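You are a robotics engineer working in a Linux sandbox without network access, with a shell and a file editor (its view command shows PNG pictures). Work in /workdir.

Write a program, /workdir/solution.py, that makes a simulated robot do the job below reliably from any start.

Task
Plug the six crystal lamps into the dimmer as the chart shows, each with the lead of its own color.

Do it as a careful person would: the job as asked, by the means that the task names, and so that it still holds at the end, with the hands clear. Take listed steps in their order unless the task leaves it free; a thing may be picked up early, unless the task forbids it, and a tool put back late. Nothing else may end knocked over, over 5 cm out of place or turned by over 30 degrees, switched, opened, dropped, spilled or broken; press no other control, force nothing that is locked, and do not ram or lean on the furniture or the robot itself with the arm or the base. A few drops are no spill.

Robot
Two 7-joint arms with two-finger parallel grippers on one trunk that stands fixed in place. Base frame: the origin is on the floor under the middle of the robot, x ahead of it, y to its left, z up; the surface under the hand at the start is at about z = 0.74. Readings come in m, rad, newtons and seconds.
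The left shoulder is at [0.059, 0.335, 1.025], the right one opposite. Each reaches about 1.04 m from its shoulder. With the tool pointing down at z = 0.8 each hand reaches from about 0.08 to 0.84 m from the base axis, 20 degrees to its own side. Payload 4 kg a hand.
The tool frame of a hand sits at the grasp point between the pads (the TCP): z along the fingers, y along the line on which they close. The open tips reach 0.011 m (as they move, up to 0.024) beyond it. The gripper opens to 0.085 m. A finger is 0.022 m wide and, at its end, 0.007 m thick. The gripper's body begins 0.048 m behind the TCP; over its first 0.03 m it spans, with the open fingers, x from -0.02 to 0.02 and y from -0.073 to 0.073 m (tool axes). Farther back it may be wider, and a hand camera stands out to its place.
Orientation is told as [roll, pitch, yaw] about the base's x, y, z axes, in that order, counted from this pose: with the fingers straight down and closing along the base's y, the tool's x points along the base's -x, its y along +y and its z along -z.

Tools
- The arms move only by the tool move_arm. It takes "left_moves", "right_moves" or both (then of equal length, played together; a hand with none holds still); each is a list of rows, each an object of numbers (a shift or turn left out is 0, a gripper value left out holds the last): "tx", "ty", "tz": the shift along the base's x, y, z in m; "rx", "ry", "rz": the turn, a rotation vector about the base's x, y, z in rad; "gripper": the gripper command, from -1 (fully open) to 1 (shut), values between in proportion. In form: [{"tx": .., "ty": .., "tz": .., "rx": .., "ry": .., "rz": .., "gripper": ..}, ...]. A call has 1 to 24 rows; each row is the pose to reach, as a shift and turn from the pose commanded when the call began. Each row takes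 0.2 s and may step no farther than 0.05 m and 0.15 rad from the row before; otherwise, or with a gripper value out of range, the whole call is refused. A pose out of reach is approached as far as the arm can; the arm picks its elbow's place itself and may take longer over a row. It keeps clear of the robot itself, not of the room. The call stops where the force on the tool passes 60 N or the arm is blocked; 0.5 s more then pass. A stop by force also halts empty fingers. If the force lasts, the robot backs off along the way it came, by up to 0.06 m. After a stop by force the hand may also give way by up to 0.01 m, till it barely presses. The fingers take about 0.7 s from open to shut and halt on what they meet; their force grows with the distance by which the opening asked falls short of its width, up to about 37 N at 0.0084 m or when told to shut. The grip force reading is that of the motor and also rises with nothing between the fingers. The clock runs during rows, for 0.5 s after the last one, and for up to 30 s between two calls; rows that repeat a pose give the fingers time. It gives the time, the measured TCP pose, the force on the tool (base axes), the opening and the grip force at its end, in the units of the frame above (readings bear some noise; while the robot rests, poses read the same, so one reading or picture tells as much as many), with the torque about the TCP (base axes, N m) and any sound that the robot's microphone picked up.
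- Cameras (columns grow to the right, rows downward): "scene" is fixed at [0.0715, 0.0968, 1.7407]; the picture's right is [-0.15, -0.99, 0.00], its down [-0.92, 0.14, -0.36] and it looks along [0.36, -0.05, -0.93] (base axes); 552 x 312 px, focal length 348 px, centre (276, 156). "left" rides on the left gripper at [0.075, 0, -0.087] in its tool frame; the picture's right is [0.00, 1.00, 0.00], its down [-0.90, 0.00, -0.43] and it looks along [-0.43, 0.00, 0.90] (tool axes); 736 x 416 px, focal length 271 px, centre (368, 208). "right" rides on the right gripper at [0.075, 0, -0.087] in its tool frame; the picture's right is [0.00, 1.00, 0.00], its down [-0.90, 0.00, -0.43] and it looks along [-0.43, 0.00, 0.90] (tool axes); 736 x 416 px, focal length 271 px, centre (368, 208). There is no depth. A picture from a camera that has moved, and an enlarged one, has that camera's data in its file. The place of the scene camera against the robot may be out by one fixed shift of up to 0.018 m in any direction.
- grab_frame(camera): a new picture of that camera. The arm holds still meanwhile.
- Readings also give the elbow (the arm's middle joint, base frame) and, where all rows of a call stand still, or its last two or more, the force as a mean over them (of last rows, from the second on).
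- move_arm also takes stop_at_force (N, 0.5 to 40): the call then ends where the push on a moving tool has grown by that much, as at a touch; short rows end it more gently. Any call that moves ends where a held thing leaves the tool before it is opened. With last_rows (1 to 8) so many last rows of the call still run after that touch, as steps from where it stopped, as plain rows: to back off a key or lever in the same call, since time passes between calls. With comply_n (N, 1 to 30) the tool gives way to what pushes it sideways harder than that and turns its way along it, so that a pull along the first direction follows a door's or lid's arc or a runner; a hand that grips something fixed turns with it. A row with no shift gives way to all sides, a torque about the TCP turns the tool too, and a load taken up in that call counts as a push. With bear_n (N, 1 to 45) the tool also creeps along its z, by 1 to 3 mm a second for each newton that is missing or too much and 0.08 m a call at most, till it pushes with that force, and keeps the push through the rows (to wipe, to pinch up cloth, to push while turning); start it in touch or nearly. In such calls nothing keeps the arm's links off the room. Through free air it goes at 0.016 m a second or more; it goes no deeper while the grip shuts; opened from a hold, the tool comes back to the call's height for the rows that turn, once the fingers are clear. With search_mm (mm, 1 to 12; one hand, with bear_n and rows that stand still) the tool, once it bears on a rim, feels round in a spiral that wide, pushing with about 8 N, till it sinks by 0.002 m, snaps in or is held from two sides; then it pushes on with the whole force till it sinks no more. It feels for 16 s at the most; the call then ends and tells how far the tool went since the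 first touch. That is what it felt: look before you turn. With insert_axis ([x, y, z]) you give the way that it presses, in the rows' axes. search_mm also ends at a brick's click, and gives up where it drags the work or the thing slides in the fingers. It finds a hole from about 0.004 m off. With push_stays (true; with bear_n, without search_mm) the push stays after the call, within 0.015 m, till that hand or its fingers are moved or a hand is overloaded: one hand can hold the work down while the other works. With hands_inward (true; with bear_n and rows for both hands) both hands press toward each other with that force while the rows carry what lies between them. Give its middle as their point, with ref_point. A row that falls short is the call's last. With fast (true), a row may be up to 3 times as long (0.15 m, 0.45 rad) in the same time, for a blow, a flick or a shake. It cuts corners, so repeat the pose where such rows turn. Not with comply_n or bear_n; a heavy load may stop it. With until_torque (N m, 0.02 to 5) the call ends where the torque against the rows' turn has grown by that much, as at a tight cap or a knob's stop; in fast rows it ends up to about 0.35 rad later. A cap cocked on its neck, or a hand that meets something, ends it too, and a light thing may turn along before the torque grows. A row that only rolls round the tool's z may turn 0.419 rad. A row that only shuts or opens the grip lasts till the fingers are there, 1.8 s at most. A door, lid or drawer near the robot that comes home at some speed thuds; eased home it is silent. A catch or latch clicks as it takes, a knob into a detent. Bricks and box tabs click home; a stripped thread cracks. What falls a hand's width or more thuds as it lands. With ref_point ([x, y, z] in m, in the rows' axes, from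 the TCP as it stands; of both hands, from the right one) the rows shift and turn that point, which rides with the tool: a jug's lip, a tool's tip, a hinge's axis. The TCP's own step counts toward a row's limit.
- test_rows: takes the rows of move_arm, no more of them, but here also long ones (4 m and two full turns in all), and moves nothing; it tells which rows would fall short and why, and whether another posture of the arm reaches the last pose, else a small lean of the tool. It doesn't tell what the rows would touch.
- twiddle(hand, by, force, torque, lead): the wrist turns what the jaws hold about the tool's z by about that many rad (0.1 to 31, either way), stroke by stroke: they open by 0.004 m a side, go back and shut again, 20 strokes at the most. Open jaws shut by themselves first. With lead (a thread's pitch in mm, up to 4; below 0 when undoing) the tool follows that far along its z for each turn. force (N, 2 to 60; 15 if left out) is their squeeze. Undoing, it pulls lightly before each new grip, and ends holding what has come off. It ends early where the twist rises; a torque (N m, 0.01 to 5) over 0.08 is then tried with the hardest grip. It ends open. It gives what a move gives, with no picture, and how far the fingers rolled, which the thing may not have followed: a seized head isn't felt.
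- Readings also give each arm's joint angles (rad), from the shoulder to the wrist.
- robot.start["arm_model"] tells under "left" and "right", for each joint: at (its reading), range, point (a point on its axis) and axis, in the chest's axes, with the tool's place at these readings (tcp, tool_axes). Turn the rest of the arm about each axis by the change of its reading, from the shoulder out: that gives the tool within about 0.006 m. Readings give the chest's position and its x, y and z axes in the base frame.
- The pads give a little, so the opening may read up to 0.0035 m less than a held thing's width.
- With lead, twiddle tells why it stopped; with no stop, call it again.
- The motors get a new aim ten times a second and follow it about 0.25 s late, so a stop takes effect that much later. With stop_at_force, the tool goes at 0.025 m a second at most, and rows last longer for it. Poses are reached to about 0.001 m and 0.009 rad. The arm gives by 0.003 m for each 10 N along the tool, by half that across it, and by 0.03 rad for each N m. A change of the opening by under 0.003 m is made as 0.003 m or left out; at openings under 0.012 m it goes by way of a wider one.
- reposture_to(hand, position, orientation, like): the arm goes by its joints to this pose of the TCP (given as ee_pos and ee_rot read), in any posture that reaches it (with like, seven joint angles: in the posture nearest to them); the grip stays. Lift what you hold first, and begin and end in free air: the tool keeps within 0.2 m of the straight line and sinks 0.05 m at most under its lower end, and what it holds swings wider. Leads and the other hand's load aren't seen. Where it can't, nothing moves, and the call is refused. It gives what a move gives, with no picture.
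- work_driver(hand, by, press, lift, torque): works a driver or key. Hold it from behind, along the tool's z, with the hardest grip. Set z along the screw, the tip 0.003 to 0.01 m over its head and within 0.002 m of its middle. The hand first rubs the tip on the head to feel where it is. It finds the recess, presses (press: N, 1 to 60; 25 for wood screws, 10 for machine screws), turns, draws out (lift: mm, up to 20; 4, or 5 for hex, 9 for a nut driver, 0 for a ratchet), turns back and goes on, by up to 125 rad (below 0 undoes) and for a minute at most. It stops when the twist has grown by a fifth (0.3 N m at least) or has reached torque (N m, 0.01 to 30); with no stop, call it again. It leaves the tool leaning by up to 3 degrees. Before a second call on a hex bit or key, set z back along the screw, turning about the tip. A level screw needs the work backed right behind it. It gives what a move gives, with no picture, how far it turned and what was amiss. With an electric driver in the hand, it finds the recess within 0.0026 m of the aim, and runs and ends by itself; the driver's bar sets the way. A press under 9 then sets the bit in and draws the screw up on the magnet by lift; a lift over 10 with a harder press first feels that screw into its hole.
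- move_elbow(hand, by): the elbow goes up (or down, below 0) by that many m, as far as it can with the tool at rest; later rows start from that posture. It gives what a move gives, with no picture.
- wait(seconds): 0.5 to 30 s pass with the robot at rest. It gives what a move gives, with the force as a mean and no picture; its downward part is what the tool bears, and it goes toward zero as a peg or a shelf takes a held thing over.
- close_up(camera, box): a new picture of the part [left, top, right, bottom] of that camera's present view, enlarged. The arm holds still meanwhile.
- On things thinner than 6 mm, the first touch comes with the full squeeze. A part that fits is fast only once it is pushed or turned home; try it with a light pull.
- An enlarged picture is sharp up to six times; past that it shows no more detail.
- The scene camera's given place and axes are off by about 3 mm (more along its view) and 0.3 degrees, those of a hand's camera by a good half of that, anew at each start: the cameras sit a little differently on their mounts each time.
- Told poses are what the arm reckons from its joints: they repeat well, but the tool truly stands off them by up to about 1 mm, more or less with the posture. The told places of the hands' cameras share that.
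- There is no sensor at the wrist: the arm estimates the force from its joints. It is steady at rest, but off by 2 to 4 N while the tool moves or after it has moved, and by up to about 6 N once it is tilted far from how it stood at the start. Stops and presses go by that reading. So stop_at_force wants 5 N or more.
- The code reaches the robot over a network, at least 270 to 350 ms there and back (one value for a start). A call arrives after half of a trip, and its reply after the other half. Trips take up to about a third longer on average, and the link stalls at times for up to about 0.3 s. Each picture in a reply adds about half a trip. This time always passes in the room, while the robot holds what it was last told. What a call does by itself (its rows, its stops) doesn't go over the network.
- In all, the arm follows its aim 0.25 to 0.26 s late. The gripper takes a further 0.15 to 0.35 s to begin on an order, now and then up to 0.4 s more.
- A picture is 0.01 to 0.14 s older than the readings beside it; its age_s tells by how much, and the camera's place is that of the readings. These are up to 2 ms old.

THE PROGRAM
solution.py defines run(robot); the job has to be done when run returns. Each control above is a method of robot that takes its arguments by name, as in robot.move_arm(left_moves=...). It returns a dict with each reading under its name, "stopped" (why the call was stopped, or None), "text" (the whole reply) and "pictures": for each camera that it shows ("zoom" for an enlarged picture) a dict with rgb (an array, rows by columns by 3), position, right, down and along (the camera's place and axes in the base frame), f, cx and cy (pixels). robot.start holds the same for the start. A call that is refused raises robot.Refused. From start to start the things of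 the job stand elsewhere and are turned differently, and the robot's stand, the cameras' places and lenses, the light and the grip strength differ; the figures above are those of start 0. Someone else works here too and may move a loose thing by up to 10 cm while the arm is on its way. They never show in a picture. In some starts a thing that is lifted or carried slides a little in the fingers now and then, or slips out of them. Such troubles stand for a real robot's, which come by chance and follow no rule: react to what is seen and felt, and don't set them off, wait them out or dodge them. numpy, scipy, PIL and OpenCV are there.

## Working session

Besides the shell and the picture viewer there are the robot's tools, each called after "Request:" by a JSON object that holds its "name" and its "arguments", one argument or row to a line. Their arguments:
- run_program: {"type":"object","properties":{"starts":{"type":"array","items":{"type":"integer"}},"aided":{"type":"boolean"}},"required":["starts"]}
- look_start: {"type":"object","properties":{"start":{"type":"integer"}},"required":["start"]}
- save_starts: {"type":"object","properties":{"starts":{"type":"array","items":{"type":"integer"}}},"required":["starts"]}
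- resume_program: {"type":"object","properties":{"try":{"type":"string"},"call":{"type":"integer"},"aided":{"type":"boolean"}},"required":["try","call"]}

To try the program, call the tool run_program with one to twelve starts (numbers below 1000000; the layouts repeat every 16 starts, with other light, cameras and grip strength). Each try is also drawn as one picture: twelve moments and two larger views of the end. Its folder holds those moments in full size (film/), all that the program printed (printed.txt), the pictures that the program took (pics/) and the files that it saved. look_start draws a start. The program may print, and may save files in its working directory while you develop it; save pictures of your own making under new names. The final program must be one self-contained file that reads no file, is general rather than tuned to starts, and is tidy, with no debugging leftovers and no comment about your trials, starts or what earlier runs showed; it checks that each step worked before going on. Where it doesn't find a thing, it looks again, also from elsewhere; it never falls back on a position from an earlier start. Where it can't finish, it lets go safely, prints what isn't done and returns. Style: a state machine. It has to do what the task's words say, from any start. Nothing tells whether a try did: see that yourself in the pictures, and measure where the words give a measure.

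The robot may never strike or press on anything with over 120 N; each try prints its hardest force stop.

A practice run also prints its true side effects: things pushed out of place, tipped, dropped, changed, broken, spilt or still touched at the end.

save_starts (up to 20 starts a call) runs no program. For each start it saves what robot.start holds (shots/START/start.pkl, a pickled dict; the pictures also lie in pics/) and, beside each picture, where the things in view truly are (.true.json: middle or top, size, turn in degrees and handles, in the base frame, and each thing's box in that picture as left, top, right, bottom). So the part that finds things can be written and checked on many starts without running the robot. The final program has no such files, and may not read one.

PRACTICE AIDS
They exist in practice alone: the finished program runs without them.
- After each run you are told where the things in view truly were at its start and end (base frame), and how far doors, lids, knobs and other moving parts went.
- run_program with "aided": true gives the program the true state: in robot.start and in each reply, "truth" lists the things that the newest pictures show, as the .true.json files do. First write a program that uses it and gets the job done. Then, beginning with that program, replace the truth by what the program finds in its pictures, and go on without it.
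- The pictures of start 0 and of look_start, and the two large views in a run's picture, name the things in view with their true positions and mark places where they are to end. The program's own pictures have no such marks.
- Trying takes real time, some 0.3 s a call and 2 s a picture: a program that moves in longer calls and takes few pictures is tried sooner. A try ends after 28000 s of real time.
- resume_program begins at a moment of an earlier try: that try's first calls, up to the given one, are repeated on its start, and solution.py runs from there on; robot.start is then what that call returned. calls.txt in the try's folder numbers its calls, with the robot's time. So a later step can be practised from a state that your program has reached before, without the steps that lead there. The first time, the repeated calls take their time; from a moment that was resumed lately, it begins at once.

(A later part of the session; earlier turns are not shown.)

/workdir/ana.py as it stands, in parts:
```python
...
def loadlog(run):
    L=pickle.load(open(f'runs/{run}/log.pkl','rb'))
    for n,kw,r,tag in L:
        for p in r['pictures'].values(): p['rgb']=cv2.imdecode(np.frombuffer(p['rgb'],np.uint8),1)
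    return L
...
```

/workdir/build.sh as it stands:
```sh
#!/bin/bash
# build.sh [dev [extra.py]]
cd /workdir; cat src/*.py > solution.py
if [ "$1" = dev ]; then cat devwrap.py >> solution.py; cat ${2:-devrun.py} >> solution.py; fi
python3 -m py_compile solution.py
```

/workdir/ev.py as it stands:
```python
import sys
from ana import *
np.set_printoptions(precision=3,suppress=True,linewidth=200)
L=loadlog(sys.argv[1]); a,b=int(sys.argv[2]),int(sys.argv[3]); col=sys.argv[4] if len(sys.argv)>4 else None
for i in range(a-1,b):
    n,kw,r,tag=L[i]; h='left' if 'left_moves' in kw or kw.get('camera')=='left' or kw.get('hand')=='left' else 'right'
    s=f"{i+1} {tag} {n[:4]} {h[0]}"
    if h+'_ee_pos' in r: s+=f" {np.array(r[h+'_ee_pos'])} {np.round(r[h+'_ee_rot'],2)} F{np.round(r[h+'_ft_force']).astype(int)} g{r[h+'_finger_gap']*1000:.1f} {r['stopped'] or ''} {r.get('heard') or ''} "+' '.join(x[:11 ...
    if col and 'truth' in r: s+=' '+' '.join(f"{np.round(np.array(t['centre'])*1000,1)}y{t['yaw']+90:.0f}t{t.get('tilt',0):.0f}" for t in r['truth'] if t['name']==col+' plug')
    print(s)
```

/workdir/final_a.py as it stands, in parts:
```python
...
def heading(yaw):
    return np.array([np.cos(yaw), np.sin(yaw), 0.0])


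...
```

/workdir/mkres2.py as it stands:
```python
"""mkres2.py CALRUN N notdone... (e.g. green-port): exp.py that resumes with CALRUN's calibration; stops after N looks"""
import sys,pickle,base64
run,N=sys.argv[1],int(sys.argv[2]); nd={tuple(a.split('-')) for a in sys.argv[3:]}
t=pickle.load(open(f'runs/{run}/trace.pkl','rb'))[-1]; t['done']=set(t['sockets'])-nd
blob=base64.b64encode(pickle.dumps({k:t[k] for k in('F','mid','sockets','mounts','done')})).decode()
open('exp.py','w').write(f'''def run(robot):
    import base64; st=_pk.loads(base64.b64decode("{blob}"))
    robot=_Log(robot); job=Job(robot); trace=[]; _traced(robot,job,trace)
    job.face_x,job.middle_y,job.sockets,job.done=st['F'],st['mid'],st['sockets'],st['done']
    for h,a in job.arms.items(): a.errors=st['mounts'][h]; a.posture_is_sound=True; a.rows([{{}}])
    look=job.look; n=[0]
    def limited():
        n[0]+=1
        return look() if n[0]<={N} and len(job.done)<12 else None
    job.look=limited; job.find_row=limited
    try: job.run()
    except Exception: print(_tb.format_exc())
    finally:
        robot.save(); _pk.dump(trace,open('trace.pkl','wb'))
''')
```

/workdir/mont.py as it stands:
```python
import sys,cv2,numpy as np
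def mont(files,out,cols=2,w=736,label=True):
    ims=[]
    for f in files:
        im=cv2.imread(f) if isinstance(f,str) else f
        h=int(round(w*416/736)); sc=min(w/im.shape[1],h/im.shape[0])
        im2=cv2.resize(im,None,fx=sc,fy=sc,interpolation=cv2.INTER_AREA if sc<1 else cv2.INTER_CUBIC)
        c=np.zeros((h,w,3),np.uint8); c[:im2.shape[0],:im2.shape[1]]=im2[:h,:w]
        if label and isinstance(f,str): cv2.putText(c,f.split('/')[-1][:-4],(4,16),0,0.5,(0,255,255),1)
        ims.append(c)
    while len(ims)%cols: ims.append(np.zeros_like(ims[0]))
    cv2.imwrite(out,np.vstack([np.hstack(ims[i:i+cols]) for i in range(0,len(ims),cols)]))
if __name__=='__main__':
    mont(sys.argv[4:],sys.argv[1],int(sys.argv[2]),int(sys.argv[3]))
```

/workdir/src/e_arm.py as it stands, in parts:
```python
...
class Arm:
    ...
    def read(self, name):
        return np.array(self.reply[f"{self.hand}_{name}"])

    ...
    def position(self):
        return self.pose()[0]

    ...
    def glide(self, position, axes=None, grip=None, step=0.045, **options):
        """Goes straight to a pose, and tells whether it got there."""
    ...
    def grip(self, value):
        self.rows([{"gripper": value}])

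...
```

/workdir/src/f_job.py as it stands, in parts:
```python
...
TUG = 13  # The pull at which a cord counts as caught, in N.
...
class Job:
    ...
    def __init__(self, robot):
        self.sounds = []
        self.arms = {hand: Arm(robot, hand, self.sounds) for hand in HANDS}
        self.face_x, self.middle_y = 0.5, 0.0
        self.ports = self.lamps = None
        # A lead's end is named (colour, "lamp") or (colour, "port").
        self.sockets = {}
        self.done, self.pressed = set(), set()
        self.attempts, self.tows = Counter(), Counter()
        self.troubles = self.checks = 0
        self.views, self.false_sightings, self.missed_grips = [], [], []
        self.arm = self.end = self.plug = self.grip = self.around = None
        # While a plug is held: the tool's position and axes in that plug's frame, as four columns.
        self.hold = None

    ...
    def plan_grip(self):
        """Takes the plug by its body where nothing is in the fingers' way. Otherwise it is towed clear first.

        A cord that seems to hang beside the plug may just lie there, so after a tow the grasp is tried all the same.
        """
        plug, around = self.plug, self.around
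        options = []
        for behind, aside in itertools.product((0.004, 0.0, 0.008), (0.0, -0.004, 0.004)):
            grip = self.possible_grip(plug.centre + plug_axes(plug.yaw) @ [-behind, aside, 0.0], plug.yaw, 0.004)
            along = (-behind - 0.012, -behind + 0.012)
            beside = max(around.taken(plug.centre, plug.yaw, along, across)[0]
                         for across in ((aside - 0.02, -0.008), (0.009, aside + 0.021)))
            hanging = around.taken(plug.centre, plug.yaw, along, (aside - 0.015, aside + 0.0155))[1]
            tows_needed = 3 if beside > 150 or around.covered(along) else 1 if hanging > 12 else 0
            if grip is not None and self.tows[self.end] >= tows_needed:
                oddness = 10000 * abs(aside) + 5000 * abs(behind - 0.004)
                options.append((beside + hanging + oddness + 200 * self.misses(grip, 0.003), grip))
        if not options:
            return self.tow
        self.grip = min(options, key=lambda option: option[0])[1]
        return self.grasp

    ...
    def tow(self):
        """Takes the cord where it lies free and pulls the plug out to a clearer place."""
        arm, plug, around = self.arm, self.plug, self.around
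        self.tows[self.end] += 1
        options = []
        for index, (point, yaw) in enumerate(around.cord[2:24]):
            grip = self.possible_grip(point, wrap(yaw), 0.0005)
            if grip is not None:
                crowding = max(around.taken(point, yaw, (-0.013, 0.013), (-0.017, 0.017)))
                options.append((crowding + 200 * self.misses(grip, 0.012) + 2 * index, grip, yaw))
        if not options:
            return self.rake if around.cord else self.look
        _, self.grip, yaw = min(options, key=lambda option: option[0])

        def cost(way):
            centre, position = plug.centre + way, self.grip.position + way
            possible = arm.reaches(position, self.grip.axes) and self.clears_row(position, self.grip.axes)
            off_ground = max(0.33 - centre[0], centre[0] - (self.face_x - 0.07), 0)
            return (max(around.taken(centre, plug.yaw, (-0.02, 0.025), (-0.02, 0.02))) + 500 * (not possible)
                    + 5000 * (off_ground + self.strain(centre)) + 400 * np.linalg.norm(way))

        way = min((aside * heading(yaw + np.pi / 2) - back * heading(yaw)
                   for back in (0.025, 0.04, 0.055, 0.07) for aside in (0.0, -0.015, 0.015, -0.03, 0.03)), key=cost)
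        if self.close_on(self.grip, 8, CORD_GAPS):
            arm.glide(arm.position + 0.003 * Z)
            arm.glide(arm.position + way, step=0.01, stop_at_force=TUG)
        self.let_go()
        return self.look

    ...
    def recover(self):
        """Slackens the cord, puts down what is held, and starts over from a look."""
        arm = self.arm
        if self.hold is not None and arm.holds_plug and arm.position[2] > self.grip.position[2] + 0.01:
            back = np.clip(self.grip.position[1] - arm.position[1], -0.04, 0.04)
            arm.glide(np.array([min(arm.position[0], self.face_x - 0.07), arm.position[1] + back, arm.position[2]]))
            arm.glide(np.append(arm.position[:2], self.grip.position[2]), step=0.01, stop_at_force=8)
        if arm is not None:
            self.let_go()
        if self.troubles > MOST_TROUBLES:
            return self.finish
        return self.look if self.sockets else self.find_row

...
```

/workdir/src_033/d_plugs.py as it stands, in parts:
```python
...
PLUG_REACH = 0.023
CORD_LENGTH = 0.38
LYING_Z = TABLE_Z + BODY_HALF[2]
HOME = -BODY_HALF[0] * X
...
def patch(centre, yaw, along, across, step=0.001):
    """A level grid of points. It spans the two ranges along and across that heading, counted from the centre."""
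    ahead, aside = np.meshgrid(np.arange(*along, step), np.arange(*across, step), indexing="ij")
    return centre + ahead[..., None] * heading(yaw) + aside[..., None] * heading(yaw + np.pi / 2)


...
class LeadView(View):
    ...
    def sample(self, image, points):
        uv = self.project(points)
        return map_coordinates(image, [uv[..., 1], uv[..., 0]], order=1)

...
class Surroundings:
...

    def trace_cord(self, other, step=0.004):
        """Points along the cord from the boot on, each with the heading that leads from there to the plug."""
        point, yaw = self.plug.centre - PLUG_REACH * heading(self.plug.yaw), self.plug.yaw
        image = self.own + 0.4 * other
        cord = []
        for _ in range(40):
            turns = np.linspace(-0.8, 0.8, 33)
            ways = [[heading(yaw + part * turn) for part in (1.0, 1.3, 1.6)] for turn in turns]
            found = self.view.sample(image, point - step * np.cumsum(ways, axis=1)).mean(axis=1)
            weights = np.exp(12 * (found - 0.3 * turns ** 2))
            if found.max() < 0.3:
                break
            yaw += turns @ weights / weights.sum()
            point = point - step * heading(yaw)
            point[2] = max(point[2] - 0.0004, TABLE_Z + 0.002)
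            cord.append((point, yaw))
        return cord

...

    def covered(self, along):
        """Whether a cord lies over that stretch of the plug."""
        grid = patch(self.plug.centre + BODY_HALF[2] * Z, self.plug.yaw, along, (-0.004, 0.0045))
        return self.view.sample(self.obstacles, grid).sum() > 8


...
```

```bash
cd /workdir; python3 tr.py -v 036_ | cut -c1-700; python3 ev.py 036_start1013 1 76 white | cut -c1-200
```

```text
== runs/036_start1013 calls 75 t 1864 done 12 F 0.5468 mid -0.011
2 white-p R (-0.047,-0.024) y0.7 m0.12 ap1 y0.8 m0.19 TOW@8
15 white-p R (-0.043,-0.030) y0.6 m0.11 ap1 y0.7 m0.12 g@23 STOP TOW@27
34 white-p R (-0.044,-0.034) y0.6 m0.08 ap1 y0.7 m0.08 g@42 STOP TOW@46
53 white-p R (-0.052,-0.031) y0.7 m0.10 ap1 y0.8 m0.08 g@61 13.2 insert@69 [-5.6 -0.2 0.3]S
1 None move l [0.468 0.299 1.04 ] [-0.01  0.2  -0.  ] F[0 0 0] g24.0    [ 532. -374.  770.]y-3t90 [502. -24. 750.]y48t74
2 None move r [ 0.468 -0.3    1.04 ] [-0.   0.2  0. ] F[-2  0 -1] g24.0    [ 532. -374.  770.]y-3t90 [502. -24. 750.]y48t74
3 look grab l [ 532. -374.  770.]y-3t90 [502. -24. 750.]y48t74
4 look grab r [ 532. -374.  770.]y-3t90 [502. -24. 750.]y48t74
5 approach move r [ 0.505 -0.022  0.9  ] [ 0.   -0.1   0.35] F[-1  0  1] g24.0    [ 532. -374.  770.]y-3t90 [502. -24. 750.]y48t74
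6 approach move r [ 0.504 -0.021  0.899] [ 0.  -0.1  0.7] F[0 0 0] g24.0    [ 532. -374.  770.]y-3t90 [502. -24. 750.]y48t74
7 approach move r [ 0.504 -0.021  0.839] [ 0.   -0.1   0.71] F[-1  1  0] g24.0    [ 532. -374.  770.]y-3t90 [502. -24. 750.]y48t74
8 approach grab r [ 532. -374.  770.]y-3t90 [502. -24. 750.]y48t74
9 tow move r [ 0.454 -0.075  0.786] [ 0.   -0.1   0.75] F[0 0 1] g24.0    [ 532. -374.  770.]y-3t90 [502. -24. 750.]y48t74
10 tow move r [ 0.454 -0.075  0.765] [ 0.   -0.1   0.75] F[-1 -1  0] g24.0    [ 532. -374.  770.]y-3t90 [502. -24. 750.]y48t74
11 tow move r [ 0.454 -0.075  0.765] [ 0.   -0.1   0.75] F[-1 -1  0] g2.1    [ 532. -374.  770.]y-3t90 [504. -26. 750.]y48t74
12 tow move r [ 0.455 -0.075  0.769] [ 0.   -0.1   0.75] F[-1  0 -1] g2.1    [ 532. -374.  770.]y-3t90 [504. -27. 751.]y46t71
13 tow move r [ 0.453 -0.08   0.77 ] [ 0.   -0.11  0.75] F[3 4 0] g2.1 stopped in row 3 (right hand): the force on the tool changed by as much as was asked; the commanded pose now lies on the row's li
14 tow move r [ 0.453 -0.079  0.77 ] [ 0.   -0.11  0.75] F[ 0 -1  0] g23.1    [ 532. -374.  770.]y-3t90 [504. -33. 752.]y39t70
15 tow move r [ 0.451 -0.083  0.803] [-0.   -0.1   0.75] F[ 0  0 -1] g23.1    [ 532. -374.  770.]y-3t90 [504. -33. 752.]y39t70
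16 look grab l [ 532. -374.  770.]y-3t90 [504. -33. 752.]y39t70
17 look move r [ 0.451 -0.083  0.96 ] [-0.   -0.1   0.75] F[-1  0  0] g23.1    [ 532. -374.  770.]y-3t90 [504. -33. 752.]y39t70
18 look move r [ 0.467 -0.3    1.04 ] [ 0.01  0.21 -0.01] F[-1  0 -1] g23.1    [ 532. -374.  770.]y-3t90 [504. -33. 752.]y39t70
19 look grab r [ 532. -374.  770.]y-3t90 [504. -33. 752.]y39t70
20 approach move r [ 0.509 -0.027  0.9  ] [-0.  -0.1  0.3] F[-1  0  0] g23.1    [ 532. -374.  770.]y-3t90 [504. -33. 752.]y39t70
21 approach move r [ 0.508 -0.026  0.9  ] [-0.01 -0.1   0.61] F[-1 -1  0] g23.1    [ 532. -374.  770.]y-3t90 [504. -33. 752.]y39t70
22 approach move r [ 0.509 -0.027  0.84 ] [ 0.   -0.1   0.61] F[-2  0 -1] g23.1    [ 532. -374.  770.]y-3t90 [504. -33. 752.]y39t70
23 approach grab r [ 532. -374.  770.]y-3t90 [504. -33. 752.]y39t70
24 grasp move r [ 0.502 -0.04   0.792] [ 0.   -0.1   0.74] F[0 2 6] g22.8    [ 532. -374.  770.]y-3t90 [506. -32. 750.]y41t76
25 grasp move r [ 0.502 -0.04   0.792] [-0.   -0.1   0.74] F[0 1 4] g22.8 stopped in row 1 (right hand): the force on the tool changed by as much as was asked; the commanded pose now lies on the row's
26 grasp move r [ 0.502 -0.04   0.792] [ 0.   -0.1   0.74] F[1 2 4] g22.8    [ 532. -374.  770.]y-3t90 [506. -33. 749.]y40t76
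27 grasp move r [ 0.503 -0.041  0.827] [ 0.   -0.1   0.74] F[-2  0  0] g23.1    [ 532. -374.  770.]y-3t90 [505. -34. 750.]y40t74
28 tow move r [ 0.456 -0.078  0.785] [-0.   -0.1   0.72] F[0 0 0] g23.1    [ 532. -374.  770.]y-3t90 [505. -34. 750.]y40t74
29 tow move r [ 0.457 -0.078  0.765] [-0.   -0.1   0.72] F[0 0 0] g23.1    [ 532. -374.  770.]y-3t90 [505. -34. 750.]y40t74
30 tow move r [ 0.457 -0.078  0.765] [-0.   -0.1   0.72] F[0 0 0] g2.4    [ 532. -374.  770.]y-3t90 [505. -34. 750.]y42t74
31 tow move r [ 0.457 -0.078  0.768] [-0.   -0.1   0.72] F[-1  0  0] g2.4    [ 532. -374.  770.]y-3t90 [505. -34. 750.]y42t71
32 tow move r [ 0.454 -0.081  0.77 ] [ 0.   -0.11  0.73] F[2 4 1] g2.4 stopped in row 3 (right hand): the force on the tool changed by as much as was asked; the commanded pose now lies on the row's li
33 tow move r [ 0.454 -0.08   0.77 ] [ 0.   -0.11  0.73] F[-1  0  1] g23.1    [ 532. -374.  770.]y-2t90 [503. -37. 751.]y39t72
34 tow move r [ 0.454 -0.084  0.804] [ 0.   -0.1   0.72] F[-1  1  1] g23.1    [ 532. -374.  770.]y-2t90 [503. -37. 751.]y39t72
35 look grab l [ 532. -374.  770.]y-2t90 [503. -37. 751.]y39t72
36 look move r [ 0.454 -0.084  0.96 ] [ 0.   -0.1   0.72] F[-1  0 -1] g23.1    [ 532. -374.  770.]y-2t90 [503. -37. 751.]y39t72
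37 look move r [ 0.468 -0.299  1.04 ] [0.   0.2  0.01] F[-1  0  1] g23.1    [ 532. -374.  770.]y-2t90 [503. -37. 751.]y39t72
38 look grab r [ 532. -374.  770.]y-2t90 [503. -37. 751.]y39t72
39 approach move r [ 0.507 -0.033  0.9  ] [ 0.   -0.1   0.29] F[-1  0  0] g23.1    [ 532. -374.  770.]y-2t90 [503. -37. 751.]y39t72
40 approach move r [ 0.508 -0.033  0.9  ] [ 0.   -0.1   0.59] F[-1  0 -1] g23.1    [ 532. -374.  770.]y-2t90 [503. -37. 751.]y39t72
41 approach move r [ 0.508 -0.032  0.84 ] [-0.   -0.1   0.59] F[-1  1  0] g23.1    [ 532. -374.  770.]y-2t90 [503. -37. 751.]y39t72
42 approach grab r [ 532. -374.  770.]y-2t90 [503. -37. 751.]y39t72
43 grasp move r [ 0.502 -0.043  0.793] [ 0.   -0.1   0.72] F[1 2 8] g23.1    [ 532. -374.  770.]y-2t90 [504. -37. 750.]y39t74
44 grasp move r [ 0.502 -0.043  0.788] [ 0.   -0.11  0.71] F[-2  0  4] g23.1 stopped in row 1 (right hand): the force on the tool changed by as much as was asked; the commanded pose now lies on the ro
45 grasp move r [ 0.502 -0.043  0.788] [ 0.   -0.1   0.72] F[-1  1  5] g23.1    [ 532. -374.  770.]y-2t90 [506. -38. 748.]y37t81
46 grasp move r [ 0.502 -0.043  0.82 ] [-0.   -0.1   0.72] F[-2  1  0] g23.1    [ 532. -374.  770.]y-2t90 [504. -40. 751.]y35t71
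47 tow move r [ 0.431 -0.102  0.786] [ 0.   -0.1   0.88] F[0 2 1] g23.1    [ 532. -374.  770.]y-2t90 [504. -40. 751.]y35t71
48 tow move r [ 0.432 -0.101  0.766] [ 0.   -0.1   0.89] F[-1  0  2] g23.1    [ 532. -374.  770.]y-2t90 [505. -39. 750.]y35t74
49 tow move r [ 0.432 -0.102  0.765] [ 0.   -0.1   0.89] F[-1  0  2] g3.3    [ 532. -374.  770.]y-2t90 [503. -36. 749.]y37t78
50 tow move r [ 0.432 -0.102  0.768] [ 0.   -0.1   0.89] F[-1  0 -1] g3.3    [ 532. -374.  770.]y-2t90 [502. -35. 749.]y37t78
51 tow move r [ 0.429 -0.106  0.773] [ 0.   -0.13  0.89] F[2 3 0] g3.3 stopped in row 3 (right hand): the force on the tool changed by as much as was asked; the commanded pose now lies on the row's li
52 tow move r [ 0.43  -0.106  0.773] [ 0.   -0.13  0.89] F[-1 -1 -1] g23.1    [ 532. -374.  770.]y-2t90 [496. -32. 749.]y44t76
53 tow move r [ 0.428 -0.109  0.806] [-0.   -0.12  0.89] F[-1  0 -2] g23.1    [ 532. -374.  770.]y-2t90 [496. -32. 749.]y44t76
54 look grab l [ 532. -374.  770.]y-2t90 [496. -32. 749.]y44t76
55 look move r [ 0.427 -0.109  0.96 ] [-0.   -0.12  0.89] F[-1  1 -1] g23.1    [ 532. -374.  770.]y-2t90 [496. -32. 749.]y44t76
56 look move r [ 0.467 -0.301  1.039] [ 0.   0.2 -0. ] F[-1  0  0] g23.1    [ 532. -374.  770.]y-2t90 [496. -32. 749.]y44t76
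57 look grab r [ 532. -374.  770.]y-2t90 [496. -32. 749.]y44t76
58 approach move r [ 0.501 -0.027  0.9  ] [-0.   -0.1   0.34] F[-1  1  0] g23.1    [ 532. -374.  770.]y-2t90 [496. -32. 749.]y44t76
59 approach move r [ 0.5   -0.027  0.901] [ 0.  -0.1  0.7] F[-1  0  0] g23.1    [ 532. -374.  770.]y-2t90 [496. -32. 749.]y44t76
60 approach move r [ 0.499 -0.027  0.84 ] [-0.  -0.1  0.7] F[0 0 1] g23.1    [ 532. -374.  770.]y-2t90 [496. -32. 749.]y44t76
61 approach grab r [ 532. -374.  770.]y-2t90 [496. -32. 749.]y44t76
62 grasp move r [ 0.489 -0.04   0.789] [ 0.   -0.1   0.78] F[0 0 1] g23.1    [ 532. -374.  770.]y-2t90 [496. -32. 749.]y45t77
63 grasp move r [ 0.488 -0.04   0.77 ] [ 0.   -0.1   0.78] F[0 3 2] g23.1    [ 532. -374.  770.]y-2t90 [500. -30. 747.]y48t87
64 grasp move r [ 0.489 -0.041  0.769] [ 0.   -0.1   0.78] F[0 1 2] g13.2    [ 532. -374.  770.]y-2t90 [500. -30. 747.]y45t87
65 grasp move r [ 0.475 -0.055  0.771] [ 0.   -0.1   0.78] F[1 2 1] g13.2    [ 532. -374.  770.]y-2t90 [486. -44. 749.]y45t87
66 grasp move r [ 0.475 -0.054  0.801] [ 0.   -0.1   0.78] F[-1  0  0] g13.2    [ 532. -374.  770.]y-2t90 [486. -43. 779.]y45t87
67 carry move r [ 0.457 -0.055  0.832] [ 0.   -0.1   0.78] F[0 0 1] g13.2    [ 532. -374.  770.]y-2t90 [468. -44. 810.]y45t87
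68 carry move r [ 0.457 -0.093  0.832] [ 0.  -0.1 -0. ] F[0 1 1] g13.2    [ 532. -374.  770.]y-2t90 [472. -93. 810.]y0t88
69 carry move r [ 0.502 -0.092  0.812] [ 0.  -0.1  0. ] F[-2  1 -2] g13.2    [ 532. -374.  770.]y-1t90 [517. -91. 790.]y1t87
70 insert move r [ 0.505 -0.093  0.795] [ 0.  -0.1 -0. ] F[-2  0 -1] g13.2    [ 532. -375.  770.]y-1t90 [521. -93. 773.]y0t87
71 insert move r [ 0.509 -0.092  0.794] [ 0.  -0.1 -0. ] F[-2  0 -1] g13.2    [ 532. -375.  770.]y-1t90 [525. -92. 772.]y0t87
72 insert move r [ 0.51  -0.092  0.794] [ 0.  -0.1 -0. ] F[-3  0  0] g13.2    [ 532. -375.  770.]y-1t90 [526. -92. 772.]y0t87
73 insert move r [ 0.518 -0.092  0.793] [-0.   -0.09  0.  ] F[-4  0 -1] g13.2 stopped in row 10 (right hand): the force on the tool changed by as much as was asked; the commanded pose now lies on the 
74 insert move r [ 0.518 -0.092  0.794] [ 0.  -0.1  0. ] F[-2  0 -1] g24.0    [ 532. -375.  770.]y-1t90 [533. -92. 771.]y0t88
75 insert move r [ 0.518 -0.092  0.829] [ 0.  -0.1  0. ] F[-1  1  0] g24.0    [ 532. -375.  770.]y-1t90 [533. -92. 771.]y0t88Traceback (most recent call last):
  File "/workdir/ev.py", line 6, in <module>
    n,kw,r,tag=L[i]; h='left' if 'left_moves' in kw or kw.get('camera')=='left' or kw.get('hand')=='left' else 'right'
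               ~^^^
IndexError: list index out of range
```

```bash
cd /workdir && python3 mkres2.py 035_start1013 2 green-port pink-port && ./build.sh dev exp.py
```

```text
(no output)
```

Request:
{"name": "resume_program", "arguments": {
  "try": "034_start1013",
  "call": 477,
  "aided": true
}}

```text
start 1013: the program ran to its end; ended at 1175 s after 36 calls; force stops 0; side effects: none; picture: runs/037_start1013/film.png
truly, at the start (base frame, m): yellow lead middle [0.393, 0.306, 0.743]; yellow plug middle [0.505, 0.342, 0.746], turned -89.0 degrees; yellow plug middle [0.507, 0.274, 0.746], turned -89.0 degrees; purple lead middle [0.318, 0.11, 0.744]; purple plug middle [0.404, 0.192, 0.746], turned -63.0 degrees; purple plug middle [0.434, 0.132, 0.746], turned -65.0 degrees; pink lead middle [0.321, 0.056, 0.744]; pink plug middle [0.439, 0.056, 0.746], turned -105.0 degrees; pink plug middle [0.419, -0.009, 0.746], turned -106.0 degrees; green lead middle [0.386, 0.001, 0.743]; green plug middle [0.494, -0.048, 0.746], turned -97.0 degrees; green plug middle [0.502, 0.02, 0.746], turned -97.0 degrees; white lead middle [0.359, -0.21, 0.743]; white plug middle [0.476, -0.193, 0.746], turned -65.0 degrees; white plug middle [0.447, -0.131, 0.746], turned -65.0 degrees; blue lead middle [0.339, -0.37, 0.743]
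truly, at the end (base frame, m): yellow lead middle [0.45, 0.116, 0.753]; yellow plug middle [0.534, 0.255, 0.77], turned -89.0 degrees; yellow plug middle [0.534, -0.026, 0.77], turned -91.0 degrees; purple lead middle [0.462, 0.201, 0.757]; purple plug middle [0.534, 0.072, 0.77], turned -90.0 degrees; purple plug middle [0.534, 0.355, 0.77], turned -90.0 degrees; pink lead middle [0.421, -0.055, 0.753]; pink plug middle [0.442, 0.128, 0.747], turned -8.0 degrees; pink plug middle [0.534, -0.175, 0.77], turned -91.0 degrees; green lead middle [0.417, 0.024, 0.747]; green plug middle [0.471, -0.12, 0.746], turned -112.0 degrees; green plug middle [0.533, 0.155, 0.77], turned -89.0 degrees; white lead middle [0.459, -0.212, 0.755]; white plug middle [0.533, -0.374, 0.77], turned -93.0 degrees; white plug middle [0.53, -0.093, 0.769], turned -90.0 degrees; blue lead middle [0.455, -0.152, 0.758]
```

```bash
cd /workdir && python3 tr.py -v 037_ | cut -c1-700; python3 ev.py 037_start1013 5 36 | cut -c1-110; python3 - <<'EOF'
from ana import *
L=loadlog('037_start1013')
for i in (14,15,16,17):
    print(i+1, L[i][1] if len(str(L[i][1]))<300 else str(L[i][1])[-300:], L[i][2]['text'][:500].replace('\n',' | '))
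EOF
```

```text
== runs/037_start1013 calls 36 t 1175 done 10 F 0.5468 mid -0.011
2 green-p R (-0.056,-0.137) y-0.6 m0.09 ap1 y-0.6 m0.04 g@8 12.9 ERR[carry@14: the right arm was stopped] RECOVER@14
18 green-p R (-0.074,-0.118) y-0.4 m0.08 ap1 y-0.4 m0.04 g@26 13.2 ERR[carry@32: the right arm was stopped] RECOVER@32
5 approach move r [ 0.496 -0.14   0.9  ] [-0.   -0.1  -0.31] F[0 0 1] g22.8   
6 approach move r [ 0.496 -0.14   0.9  ] [ 0.   -0.1  -0.61] F[-1  0  0] g22.8   
7 approach move r [ 0.495 -0.14   0.84 ] [ 0.  -0.1 -0.6] F[-1 -1 -1] g22.8   
8 approach grab r
9 grasp move r [ 0.485 -0.135  0.79 ] [ 0.   -0.1  -0.61] F[ 0 -1 -1] g22.8   
10 grasp move r [ 0.485 -0.134  0.769] [ 0.   -0.1  -0.62] F[ 1 -1  1] g22.8   
11 grasp move r [ 0.485 -0.134  0.77 ] [ 0.   -0.1  -0.62] F[ 0 -1  1] g12.9   
12 grasp move r [ 0.486 -0.133  0.8  ] [ 0.   -0.1  -0.62] F[ 0 -1 -1] g12.9   
13 carry move r [ 0.461 -0.134  0.833] [ 0.   -0.1  -0.62] F[ 0  0 -1] g12.9   
14 carry move r [ 0.465 -0.08   0.832] [-0.03 -0.11 -0.07] F[ 2 -6 -3] g12.9 stopped in row 5 (right hand): th
15 recover move r [ 0.464 -0.115  0.832] [-0.01 -0.11 -0.07] F[ 0  0 -1] g12.9   
16 recover move r [ 0.464 -0.116  0.77 ] [-0.01 -0.1  -0.08] F[ 0 -1  1] g12.9   
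17 recover move r [ 0.465 -0.116  0.769] [-0.01 -0.1  -0.08] F[ 0 -1  0] g23.7   
18 recover move r [ 0.464 -0.117  0.805] [-0.01 -0.11 -0.08] F[-1  0 -2] g24.0   
19 look grab l
20 look move r [ 0.465 -0.117  0.96 ] [-0.01 -0.11 -0.08] F[-2  0 -1] g24.0   
21 look move r [ 0.467 -0.3    1.04 ] [0.   0.19 0.  ] F[-1  0 -1] g24.0   
22 look grab r
23 approach move r [ 0.478 -0.12   0.899] [-0.01 -0.1  -0.18] F[-2  0  0] g24.0   
24 approach move r [ 0.479 -0.12   0.9  ] [ 0.   -0.11 -0.37] F[-2  1  0] g24.0   
25 approach move r [ 0.478 -0.12   0.84 ] [ 0.   -0.1  -0.37] F[-2  1  0] g24.0   
26 approach grab r
27 grasp move r [ 0.466 -0.12   0.79 ] [ 0.   -0.1  -0.37] F[0 0 0] g24.0   
28 grasp move r [ 0.466 -0.12   0.769] [ 0.   -0.1  -0.38] F[0 0 0] g23.7   
29 grasp move r [ 0.466 -0.121  0.769] [-0.   -0.1  -0.38] F[ 0  0 -1] g13.2   
30 grasp move r [ 0.466 -0.12   0.799] [-0.   -0.1  -0.38] F[-1  1 -2] g13.2   
31 carry move r [ 0.462 -0.12   0.833] [-0.   -0.1  -0.38] F[ 0  1 -1] g13.2   
32 carry move r [ 0.465 -0.081  0.83 ] [-0.02 -0.11 -0.07] F[ 2 -7 -2] g13.2 stopped in row 4 (right hand): th
33 recover move r [ 0.463 -0.116  0.831] [-0.01 -0.11 -0.07] F[2 2 0] g12.9   
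34 recover move r [ 0.463 -0.116  0.769] [-0.02 -0.11 -0.07] F[0 1 2] g12.9   
35 recover move r [ 0.463 -0.116  0.769] [-0.01 -0.11 -0.07] F[0 1 0] g23.7   
36 recover move r [ 0.464 -0.116  0.804] [-0.01 -0.11 -0.07] F[-1 -1 -2] g24.0   
15 {'right_moves': [{'tx': 0.0, 'ty': -0.039999999999999994, 'tz': 0.0, 'rx': 0.0, 'ry': 0.0, 'rz': 0.0}]} time: 1129.1 | left_ee_pos: [0.4685, 0.3003, 1.0402] | left_ee_rot: [-0.007, 0.204, -0.004] | left_ft_force: [0.2, -0.2, -1.1] | left_moment: [-0.07, 0.08, 0.13] | left_finger_gap: 0.024 | left_finger_force: 0.0 | left_joint angles: [0.494, 0.45, 0.688, 1.403, 2.89, -1.592, 0.197] | left_elbow: [0.2271, 0.2481, 1.402] | right_ee_pos: [0.4638, -0.1153, 0.832] | right_ee_rot: [-0.01, -0.107, -0.073] | right_ft_force: [0.5, 0.0, -0.9] | right_moment: [-0.02, -0.03, 0.04] | right_finger_gap: 0.0129 | right_finger_force: 38.8 | r
16  'ry': 0.0, 'rz': 0.0}, {'tx': 0.0, 'ty': 0.0, 'tz': -0.04491974715862831, 'rx': 0.0, 'ry': 0.0, 'rz': 0.0}, {'tx': 0.0, 'ty': 0.0, 'tz': -0.053903696590353975, 'rx': 0.0, 'ry': 0.0, 'rz': 0.0}, {'tx': 0.0, 'ty': 0.0, 'tz': -0.06288764602207964, 'rx': 0.0, 'ry': 0.0, 'rz': 0.0}], 'stop_at_force': 8} time: 1132.5 | left_ee_pos: [0.4685, 0.3001, 1.0403] | left_ee_rot: [-0.007, 0.204, -0.004] | left_ft_force: [0.0, -0.2, -1.2] | left_moment: [-0.1, 0.05, 0.13] | left_finger_gap: 0.024 | left_finger_force: 0.0 | left_joint angles: [0.494, 0.449, 0.688, 1.403, 2.89, -1.59, 0.197] | left_elbow: [0.2271, 0.2481, 1.402] | right_ee_pos: [0.4644, -0.1164, 0.77] | right_ee_rot: [-0.014, -0.105, -0.075] | right_ft_force: [-0.1, -1.2, 1.2] | right_moment: [-0.05, 0.03, 0.31] | right_finger_gap: 0.0129 | right_finger_force: 38.6 | ri
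17 {'right_moves': [{'gripper': 0.45}]} time: 1134.0 | left_ee_pos: [0.4686, 0.3001, 1.0403] | left_ee_rot: [-0.007, 0.204, -0.004] | left_ft_force: [0.4, -0.2, -0.9] | left_mean force: [0.23, -0.16, -1.1] | left_moment: [-0.09, 0.11, 0.12] | left_finger_gap: 0.024 | left_finger_force: 0.1 | left_joint angles: [0.494, 0.449, 0.688, 1.403, 2.89, -1.59, 0.197] | left_elbow: [0.2271, 0.2481, 1.402] | right_ee_pos: [0.4645, -0.1164, 0.7687] | right_ee_rot: [-0.014, -0.105, -0.075] | right_ft_force: [0.3, -1.1, 0.3] | right_mean force: [0.12, -1.09, 1.02] | right_mom
18 {'right_moves': [{'tx': 0.0, 'ty': 0.0, 'tz': 0.03500000000000003, 'rx': 0.0, 'ry': 0.0, 'rz': 0.0}], 'stop_at_force': 8} time: 1136.2 | left_ee_pos: [0.4686, 0.3002, 1.0403] | left_ee_rot: [-0.007, 0.204, -0.004] | left_ft_force: [0.3, -0.1, -1.0] | left_moment: [-0.09, 0.09, 0.12] | left_finger_gap: 0.024 | left_finger_force: 0.0 | left_joint angles: [0.494, 0.449, 0.688, 1.403, 2.89, -1.59, 0.197] | left_elbow: [0.2271, 0.2481, 1.402] | right_ee_pos: [0.4641, -0.1165, 0.8047] | right_ee_rot: [-0.014, -0.106, -0.075] | right_ft_force: [-1.1, 0.0, -1.7] | right_moment: [-0.28, -0.2, 0.06] | right_finger_gap: 0.024 | right_finger_force: 0.1 | r
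```

```bash
cd /workdir && python3 - <<'EOF'
def sub(p,old,new):
    s=open(p).read(); assert s.count(old)==1,(p,old,s.count(old)); open(p,'w').write(s.replace(old,new))
d='src/d_plugs.py'; f='src/f_job.py'
sub(d,'CORD_LENGTH = 0.38\n','CORD_LENGTH, CORD_STEP = 0.38, 0.004\n')
sub(d,'def trace_cord(self, other, step=0.004):','def trace_cord(self, other):')
sub(d,'point - step * np.cumsum(ways, axis=1)','point - CORD_STEP * np.cumsum(ways, axis=1)')
sub(d,'point = point - step * heading(yaw)','point = point - CORD_STEP * heading(yaw)')
sub(d,'''    def covered(self, along):''','''    def last_crossing(self):
        """How many steps along the cord lies the last plugged cord that crosses it near the plug; 0 if none does."""
        places = [patch(point, yaw, (-0.002, 0.002), (-0.004, 0.0045)) for point, yaw in self.cord[:-6][:20]]
        return max((i for i, grid in enumerate(places) if self.view.sample(self.hanging, grid).sum() > 8), default=0)

    def covered(self, along):''')
sub(f,'self.done, self.pressed = set(), set()','self.done, self.pressed, self.caught = set(), set(), set()')
sub(f,'''        if not options:
            return self.tow
''','''        if not options or self.end in self.caught:
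            return self.tow
''')
sub(f,'''        """Takes the cord where it lies free and pulls the plug out to a clearer place."""
        arm, plug, around = self.arm, self.plug, self.around
        self.tows[self.end] += 1
        options = []
        for index, (point, yaw) in enumerate(around.cord[2:24]):
''','''        """Takes the cord where it lies free and pulls the plug out to a clearer place.

        If the cord has caught on the way to the socket, the plug is pulled out from under the cords that cross it.
        """
        arm, plug, around = self.arm, self.plug, self.around
        self.tows[self.end] += 1
        fence = around.last_crossing() if self.end in self.caught else 0
        self.caught.discard(self.end)
        options = []
        for index, (point, yaw) in enumerate(around.cord[fence + 2:fence + 24]):
''')
sub(f,'''aside * heading(yaw + np.pi / 2) - back * heading(yaw)
''','''aside * heading(yaw + np.pi / 2) - (fence * CORD_STEP + back) * heading(yaw)
''')
sub(f,'''self.grip.position[2] + 0.01:
            back =''','''self.grip.position[2] + 0.01:
            self.caught.add(self.end)
            back =''')
EOF
python3 mkres2.py 035_start1013 7 green-port pink-port && ./build.sh dev exp.py && awk 'length>120 {print FILENAME": "FNR}' src/*.py
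```

```text
(no output)
```

Request:
{"name": "resume_program", "arguments": {
  "try": "034_start1013",
  "call": 477,
  "aided": true
}}

```text
start 1013: the program ran to its end; ended at 1320 s after 103 calls; force stops 0; side effects: none; picture: runs/038_start1013/film.png
truly, at the start (base frame, m): yellow lead middle [0.393, 0.306, 0.743]; yellow plug middle [0.505, 0.342, 0.746], turned -89.0 degrees; yellow plug middle [0.507, 0.274, 0.746], turned -89.0 degrees; purple lead middle [0.318, 0.11, 0.744]; purple plug middle [0.404, 0.192, 0.746], turned -63.0 degrees; purple plug middle [0.434, 0.132, 0.746], turned -65.0 degrees; pink lead middle [0.321, 0.056, 0.744]; pink plug middle [0.439, 0.056, 0.746], turned -105.0 degrees; pink plug middle [0.419, -0.009, 0.746], turned -106.0 degrees; green lead middle [0.386, 0.001, 0.743]; green plug middle [0.494, -0.048, 0.746], turned -97.0 degrees; green plug middle [0.502, 0.02, 0.746], turned -97.0 degrees; white lead middle [0.359, -0.21, 0.743]; white plug middle [0.476, -0.193, 0.746], turned -65.0 degrees; white plug middle [0.447, -0.131, 0.746], turned -65.0 degrees; blue lead middle [0.339, -0.37, 0.743]
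truly, at the end (base frame, m): yellow lead middle [0.449, 0.114, 0.753]; yellow plug middle [0.534, 0.255, 0.77], turned -89.0 degrees; yellow plug middle [0.534, -0.026, 0.77], turned -91.0 degrees; purple lead middle [0.466, 0.201, 0.759]; purple plug middle [0.534, 0.072, 0.77], turned -90.0 degrees; purple plug middle [0.534, 0.355, 0.77], turned -90.0 degrees; pink lead middle [0.433, -0.067, 0.756]; pink plug middle [0.534, 0.039, 0.77], turned -90.0 degrees; pink plug middle [0.534, -0.175, 0.77], turned -91.0 degrees; green lead middle [0.435, 0.038, 0.752]; green plug middle [0.534, -0.06, 0.77], turned -90.0 degrees; green plug middle [0.533, 0.155, 0.77], turned -89.0 degrees; white lead middle [0.457, -0.214, 0.757]; white plug middle [0.53, -0.093, 0.77], turned -89.0 degrees; blue lead middle [0.456, -0.153, 0.758]; blue plug middle [0.533, -0.275, 0.77], turned -90.0 degrees
```

```bash
cd /workdir && python3 tr.py -v 038_ | cut -c1-700; python3 ev.py 038_start1013 26 66 | cut -c1-100 | grep -v "look\|approach"; ls runs/038_start1013/pics/*.png | sed 's/.*\///; s/.png//' | sort -n | tr '\n' ' '; cat pv.py
```

```text
== runs/038_start1013 calls 103 t 1320 done 12 F 0.5468 mid -0.011
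2 green-p R (-0.056,-0.137) y-0.6 m0.09 ap1 y-0.6 m0.04 g@8 12.9 ERR[carry@14: the right arm was stopped] RECOVER@14
18 green-p R (-0.075,-0.119) y-0.4 m0.09 ap1 y-0.4 m0.04 TOW@26
33 pink-p L (-0.104,0.119) y1.2 m0.08 ap1 y1.2 m0.05 TOW@41
48 pink-p L (-0.113,0.067) y1.4 m0.12 ap1 y1.5 m0.09 g@56 13.2 insert@64 [-4. -0.5 0.6] [-3.5 -0.6 1.1] [-3.3 -0.6 1.3] seat@74 [ 1.6 -0.9 -1.7]S
81 green-p R (-0.111,-0.086) y-0.5 m0.11 ap1 y-0.5 m0.05 g@89 13.2 insert@97 [-1. -0.  0.5]S
27 tow move r [ 0.42  -0.096  0.786] [-0.   -0.1  -0.53] F[ 1 -1  0] g24.0   
28 tow move r [ 0.422 -0.096  0.766] [ 0.   -0.1  -0.53] F[ 0 -1  0] g24.0   
29 tow move r [ 0.422 -0.096  0.766] [ 0.   -0.1  -0.53] F[0 0 0] g2.7   
30 tow move r [ 0.422 -0.095  0.769] [ 0.   -0.1  -0.53] F[ 0 -1  0] g2.7   
31 tow move r [ 0.382 -0.038  0.769] [ 0.   -0.1  -0.53] F[ 0 -2  0] g2.7   
32 tow move r [ 0.382 -0.038  0.769] [ 0.   -0.1  -0.53] F[ 0 -2  0] g24.0   
33 tow move r [ 0.382 -0.037  0.804] [ 0.   -0.1  -0.53] F[-2  0 -2] g24.0   
42 tow move l [0.412 0.044 0.786] [-0.   -0.09  1.18] F[ 1 -1  0] g24.0   
43 tow move l [0.413 0.046 0.765] [ 0.   -0.1   1.18] F[ 0 -2  0] g24.0   
44 tow move l [0.412 0.045 0.765] [-0.   -0.1   1.18] F[ 0 -1 -1] g2.1   
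45 tow move l [0.414 0.045 0.768] [-0.   -0.1   1.18] F[ 1  0 -1] g2.1   
46 tow move l [ 0.42  -0.017  0.768] [ 0.   -0.1   1.18] F[1 0 0] g2.1   
47 tow move l [ 0.42  -0.017  0.768] [ 0.   -0.1   1.18] F[ 1 -1  1] g23.1   
48 tow move l [ 0.421 -0.017  0.804] [-0.   -0.1   1.18] F[ 0 -2  0] g23.1   
57 grasp move l [0.434 0.067 0.79 ] [-0.   -0.1   1.45] F[ 1 -1  1] g23.1   
58 grasp move l [0.434 0.068 0.769] [-0.   -0.1   1.46] F[1 0 0] g23.1   
59 grasp move l [0.434 0.068 0.769] [-0.   -0.11  1.46] F[0 0 1] g13.2   
60 grasp move l [0.431 0.047 0.771] [-0.   -0.11  1.46] F[1 1 1] g13.2   
61 grasp move l [0.432 0.047 0.801] [-0.   -0.11  1.46] F[ 0  0 -1] g13.2   
62 carry move l [0.432 0.047 0.833] [-0.   -0.1   1.46] F[ 0 -1  1] g13.2   
63 carry move l [0.465 0.04  0.833] [ 0.  -0.1 -0. ] F[ 0 -1  0] g13.2   
64 carry move l [0.51  0.038 0.812] [ 0.  -0.1 -0. ] F[ 0 -1  1] g13.2   
65 insert move l [0.513 0.04  0.794] [-0.  -0.1 -0. ] F[ 1 -2  0] g13.2   
66 insert move l [0.517 0.039 0.793] [-0.   -0.1  -0.01] F[-1 -1  0] g13.2   
538_left 539_right 543_right 554_left 557_right 561_right 570_left 573_right 577_left 587_left 588_right 593_left 621_left 622_right 627_right import sys
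from ana import *
from mont import mont
# pv.py run:call[:x0,y0,x1,y1] ...   (pictures turned upright)
ims=[];C={}
for a in sys.argv[1:]:
    run,c,*box=a.split(':'); c=int(c)
    if run not in C: C[run]=loadlog(run)
    L=C[run]
    i=max(i for i in range(c) if L[i][0] in('grab_frame','close_up')) if not L[c-1][2]['pictures'] else c-1
    P=L[i][2]['pictures']; cam=L[i][1].get('camera'); p=P.get('zoom') or P.get(cam) or P[box[0] if box and box[0] in P else list(P)[0]]
    im=p['rgb'][:250,120:616] if not box else p['rgb']
    im=np.ascontiguousarray(im[::-1,::-1,::-1]); cv2.putText(im,f'{run[-7:]} {i+1}',(4,14),0,0.45,(0,255,255),1); ims.append(im)
mont(ims,'v/a.png',2 if len(ims)<5 else 3,736 if len(ims)<5 else 600,False)
```

```bash
cd /workdir && python3 - <<'EOF'
def sub(p,old,new):
    s=open(p).read(); assert s.count(old)==1,(p,old,s.count(old)); open(p,'w').write(s.replace(old,new))
f='src/f_job.py'
sub(f,'''            arm.glide(arm.position + way, step=0.01, stop_at_force=TUG)
''','''            if not arm.glide(arm.position + way, step=0.01, stop_at_force=TUG):
                self.missed_grips.append(self.grip)
''')
EOF
cat devstress.py; ./build.sh dev devstress.py
```

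```text
_rng=np.random.default_rng(0); _prio={}
def order_costs(loose,sockets,done):
    return {e:_prio.setdefault(e,_rng.random()) for e in loose}
def run(robot):
    global _rng; _rng=np.random.default_rng(int(robot.start['pictures']['scene']['rgb'].sum()))
    robot=_Log(robot); job=Job(robot); trace=[]; _traced(robot,job,trace)
    try: job.run()
    except Exception: open('crash.txt','w').write(_tb.format_exc()); print('CRASH')
    finally:
        robot.save(); _pk.dump(trace,open('trace.pkl','wb'))
```

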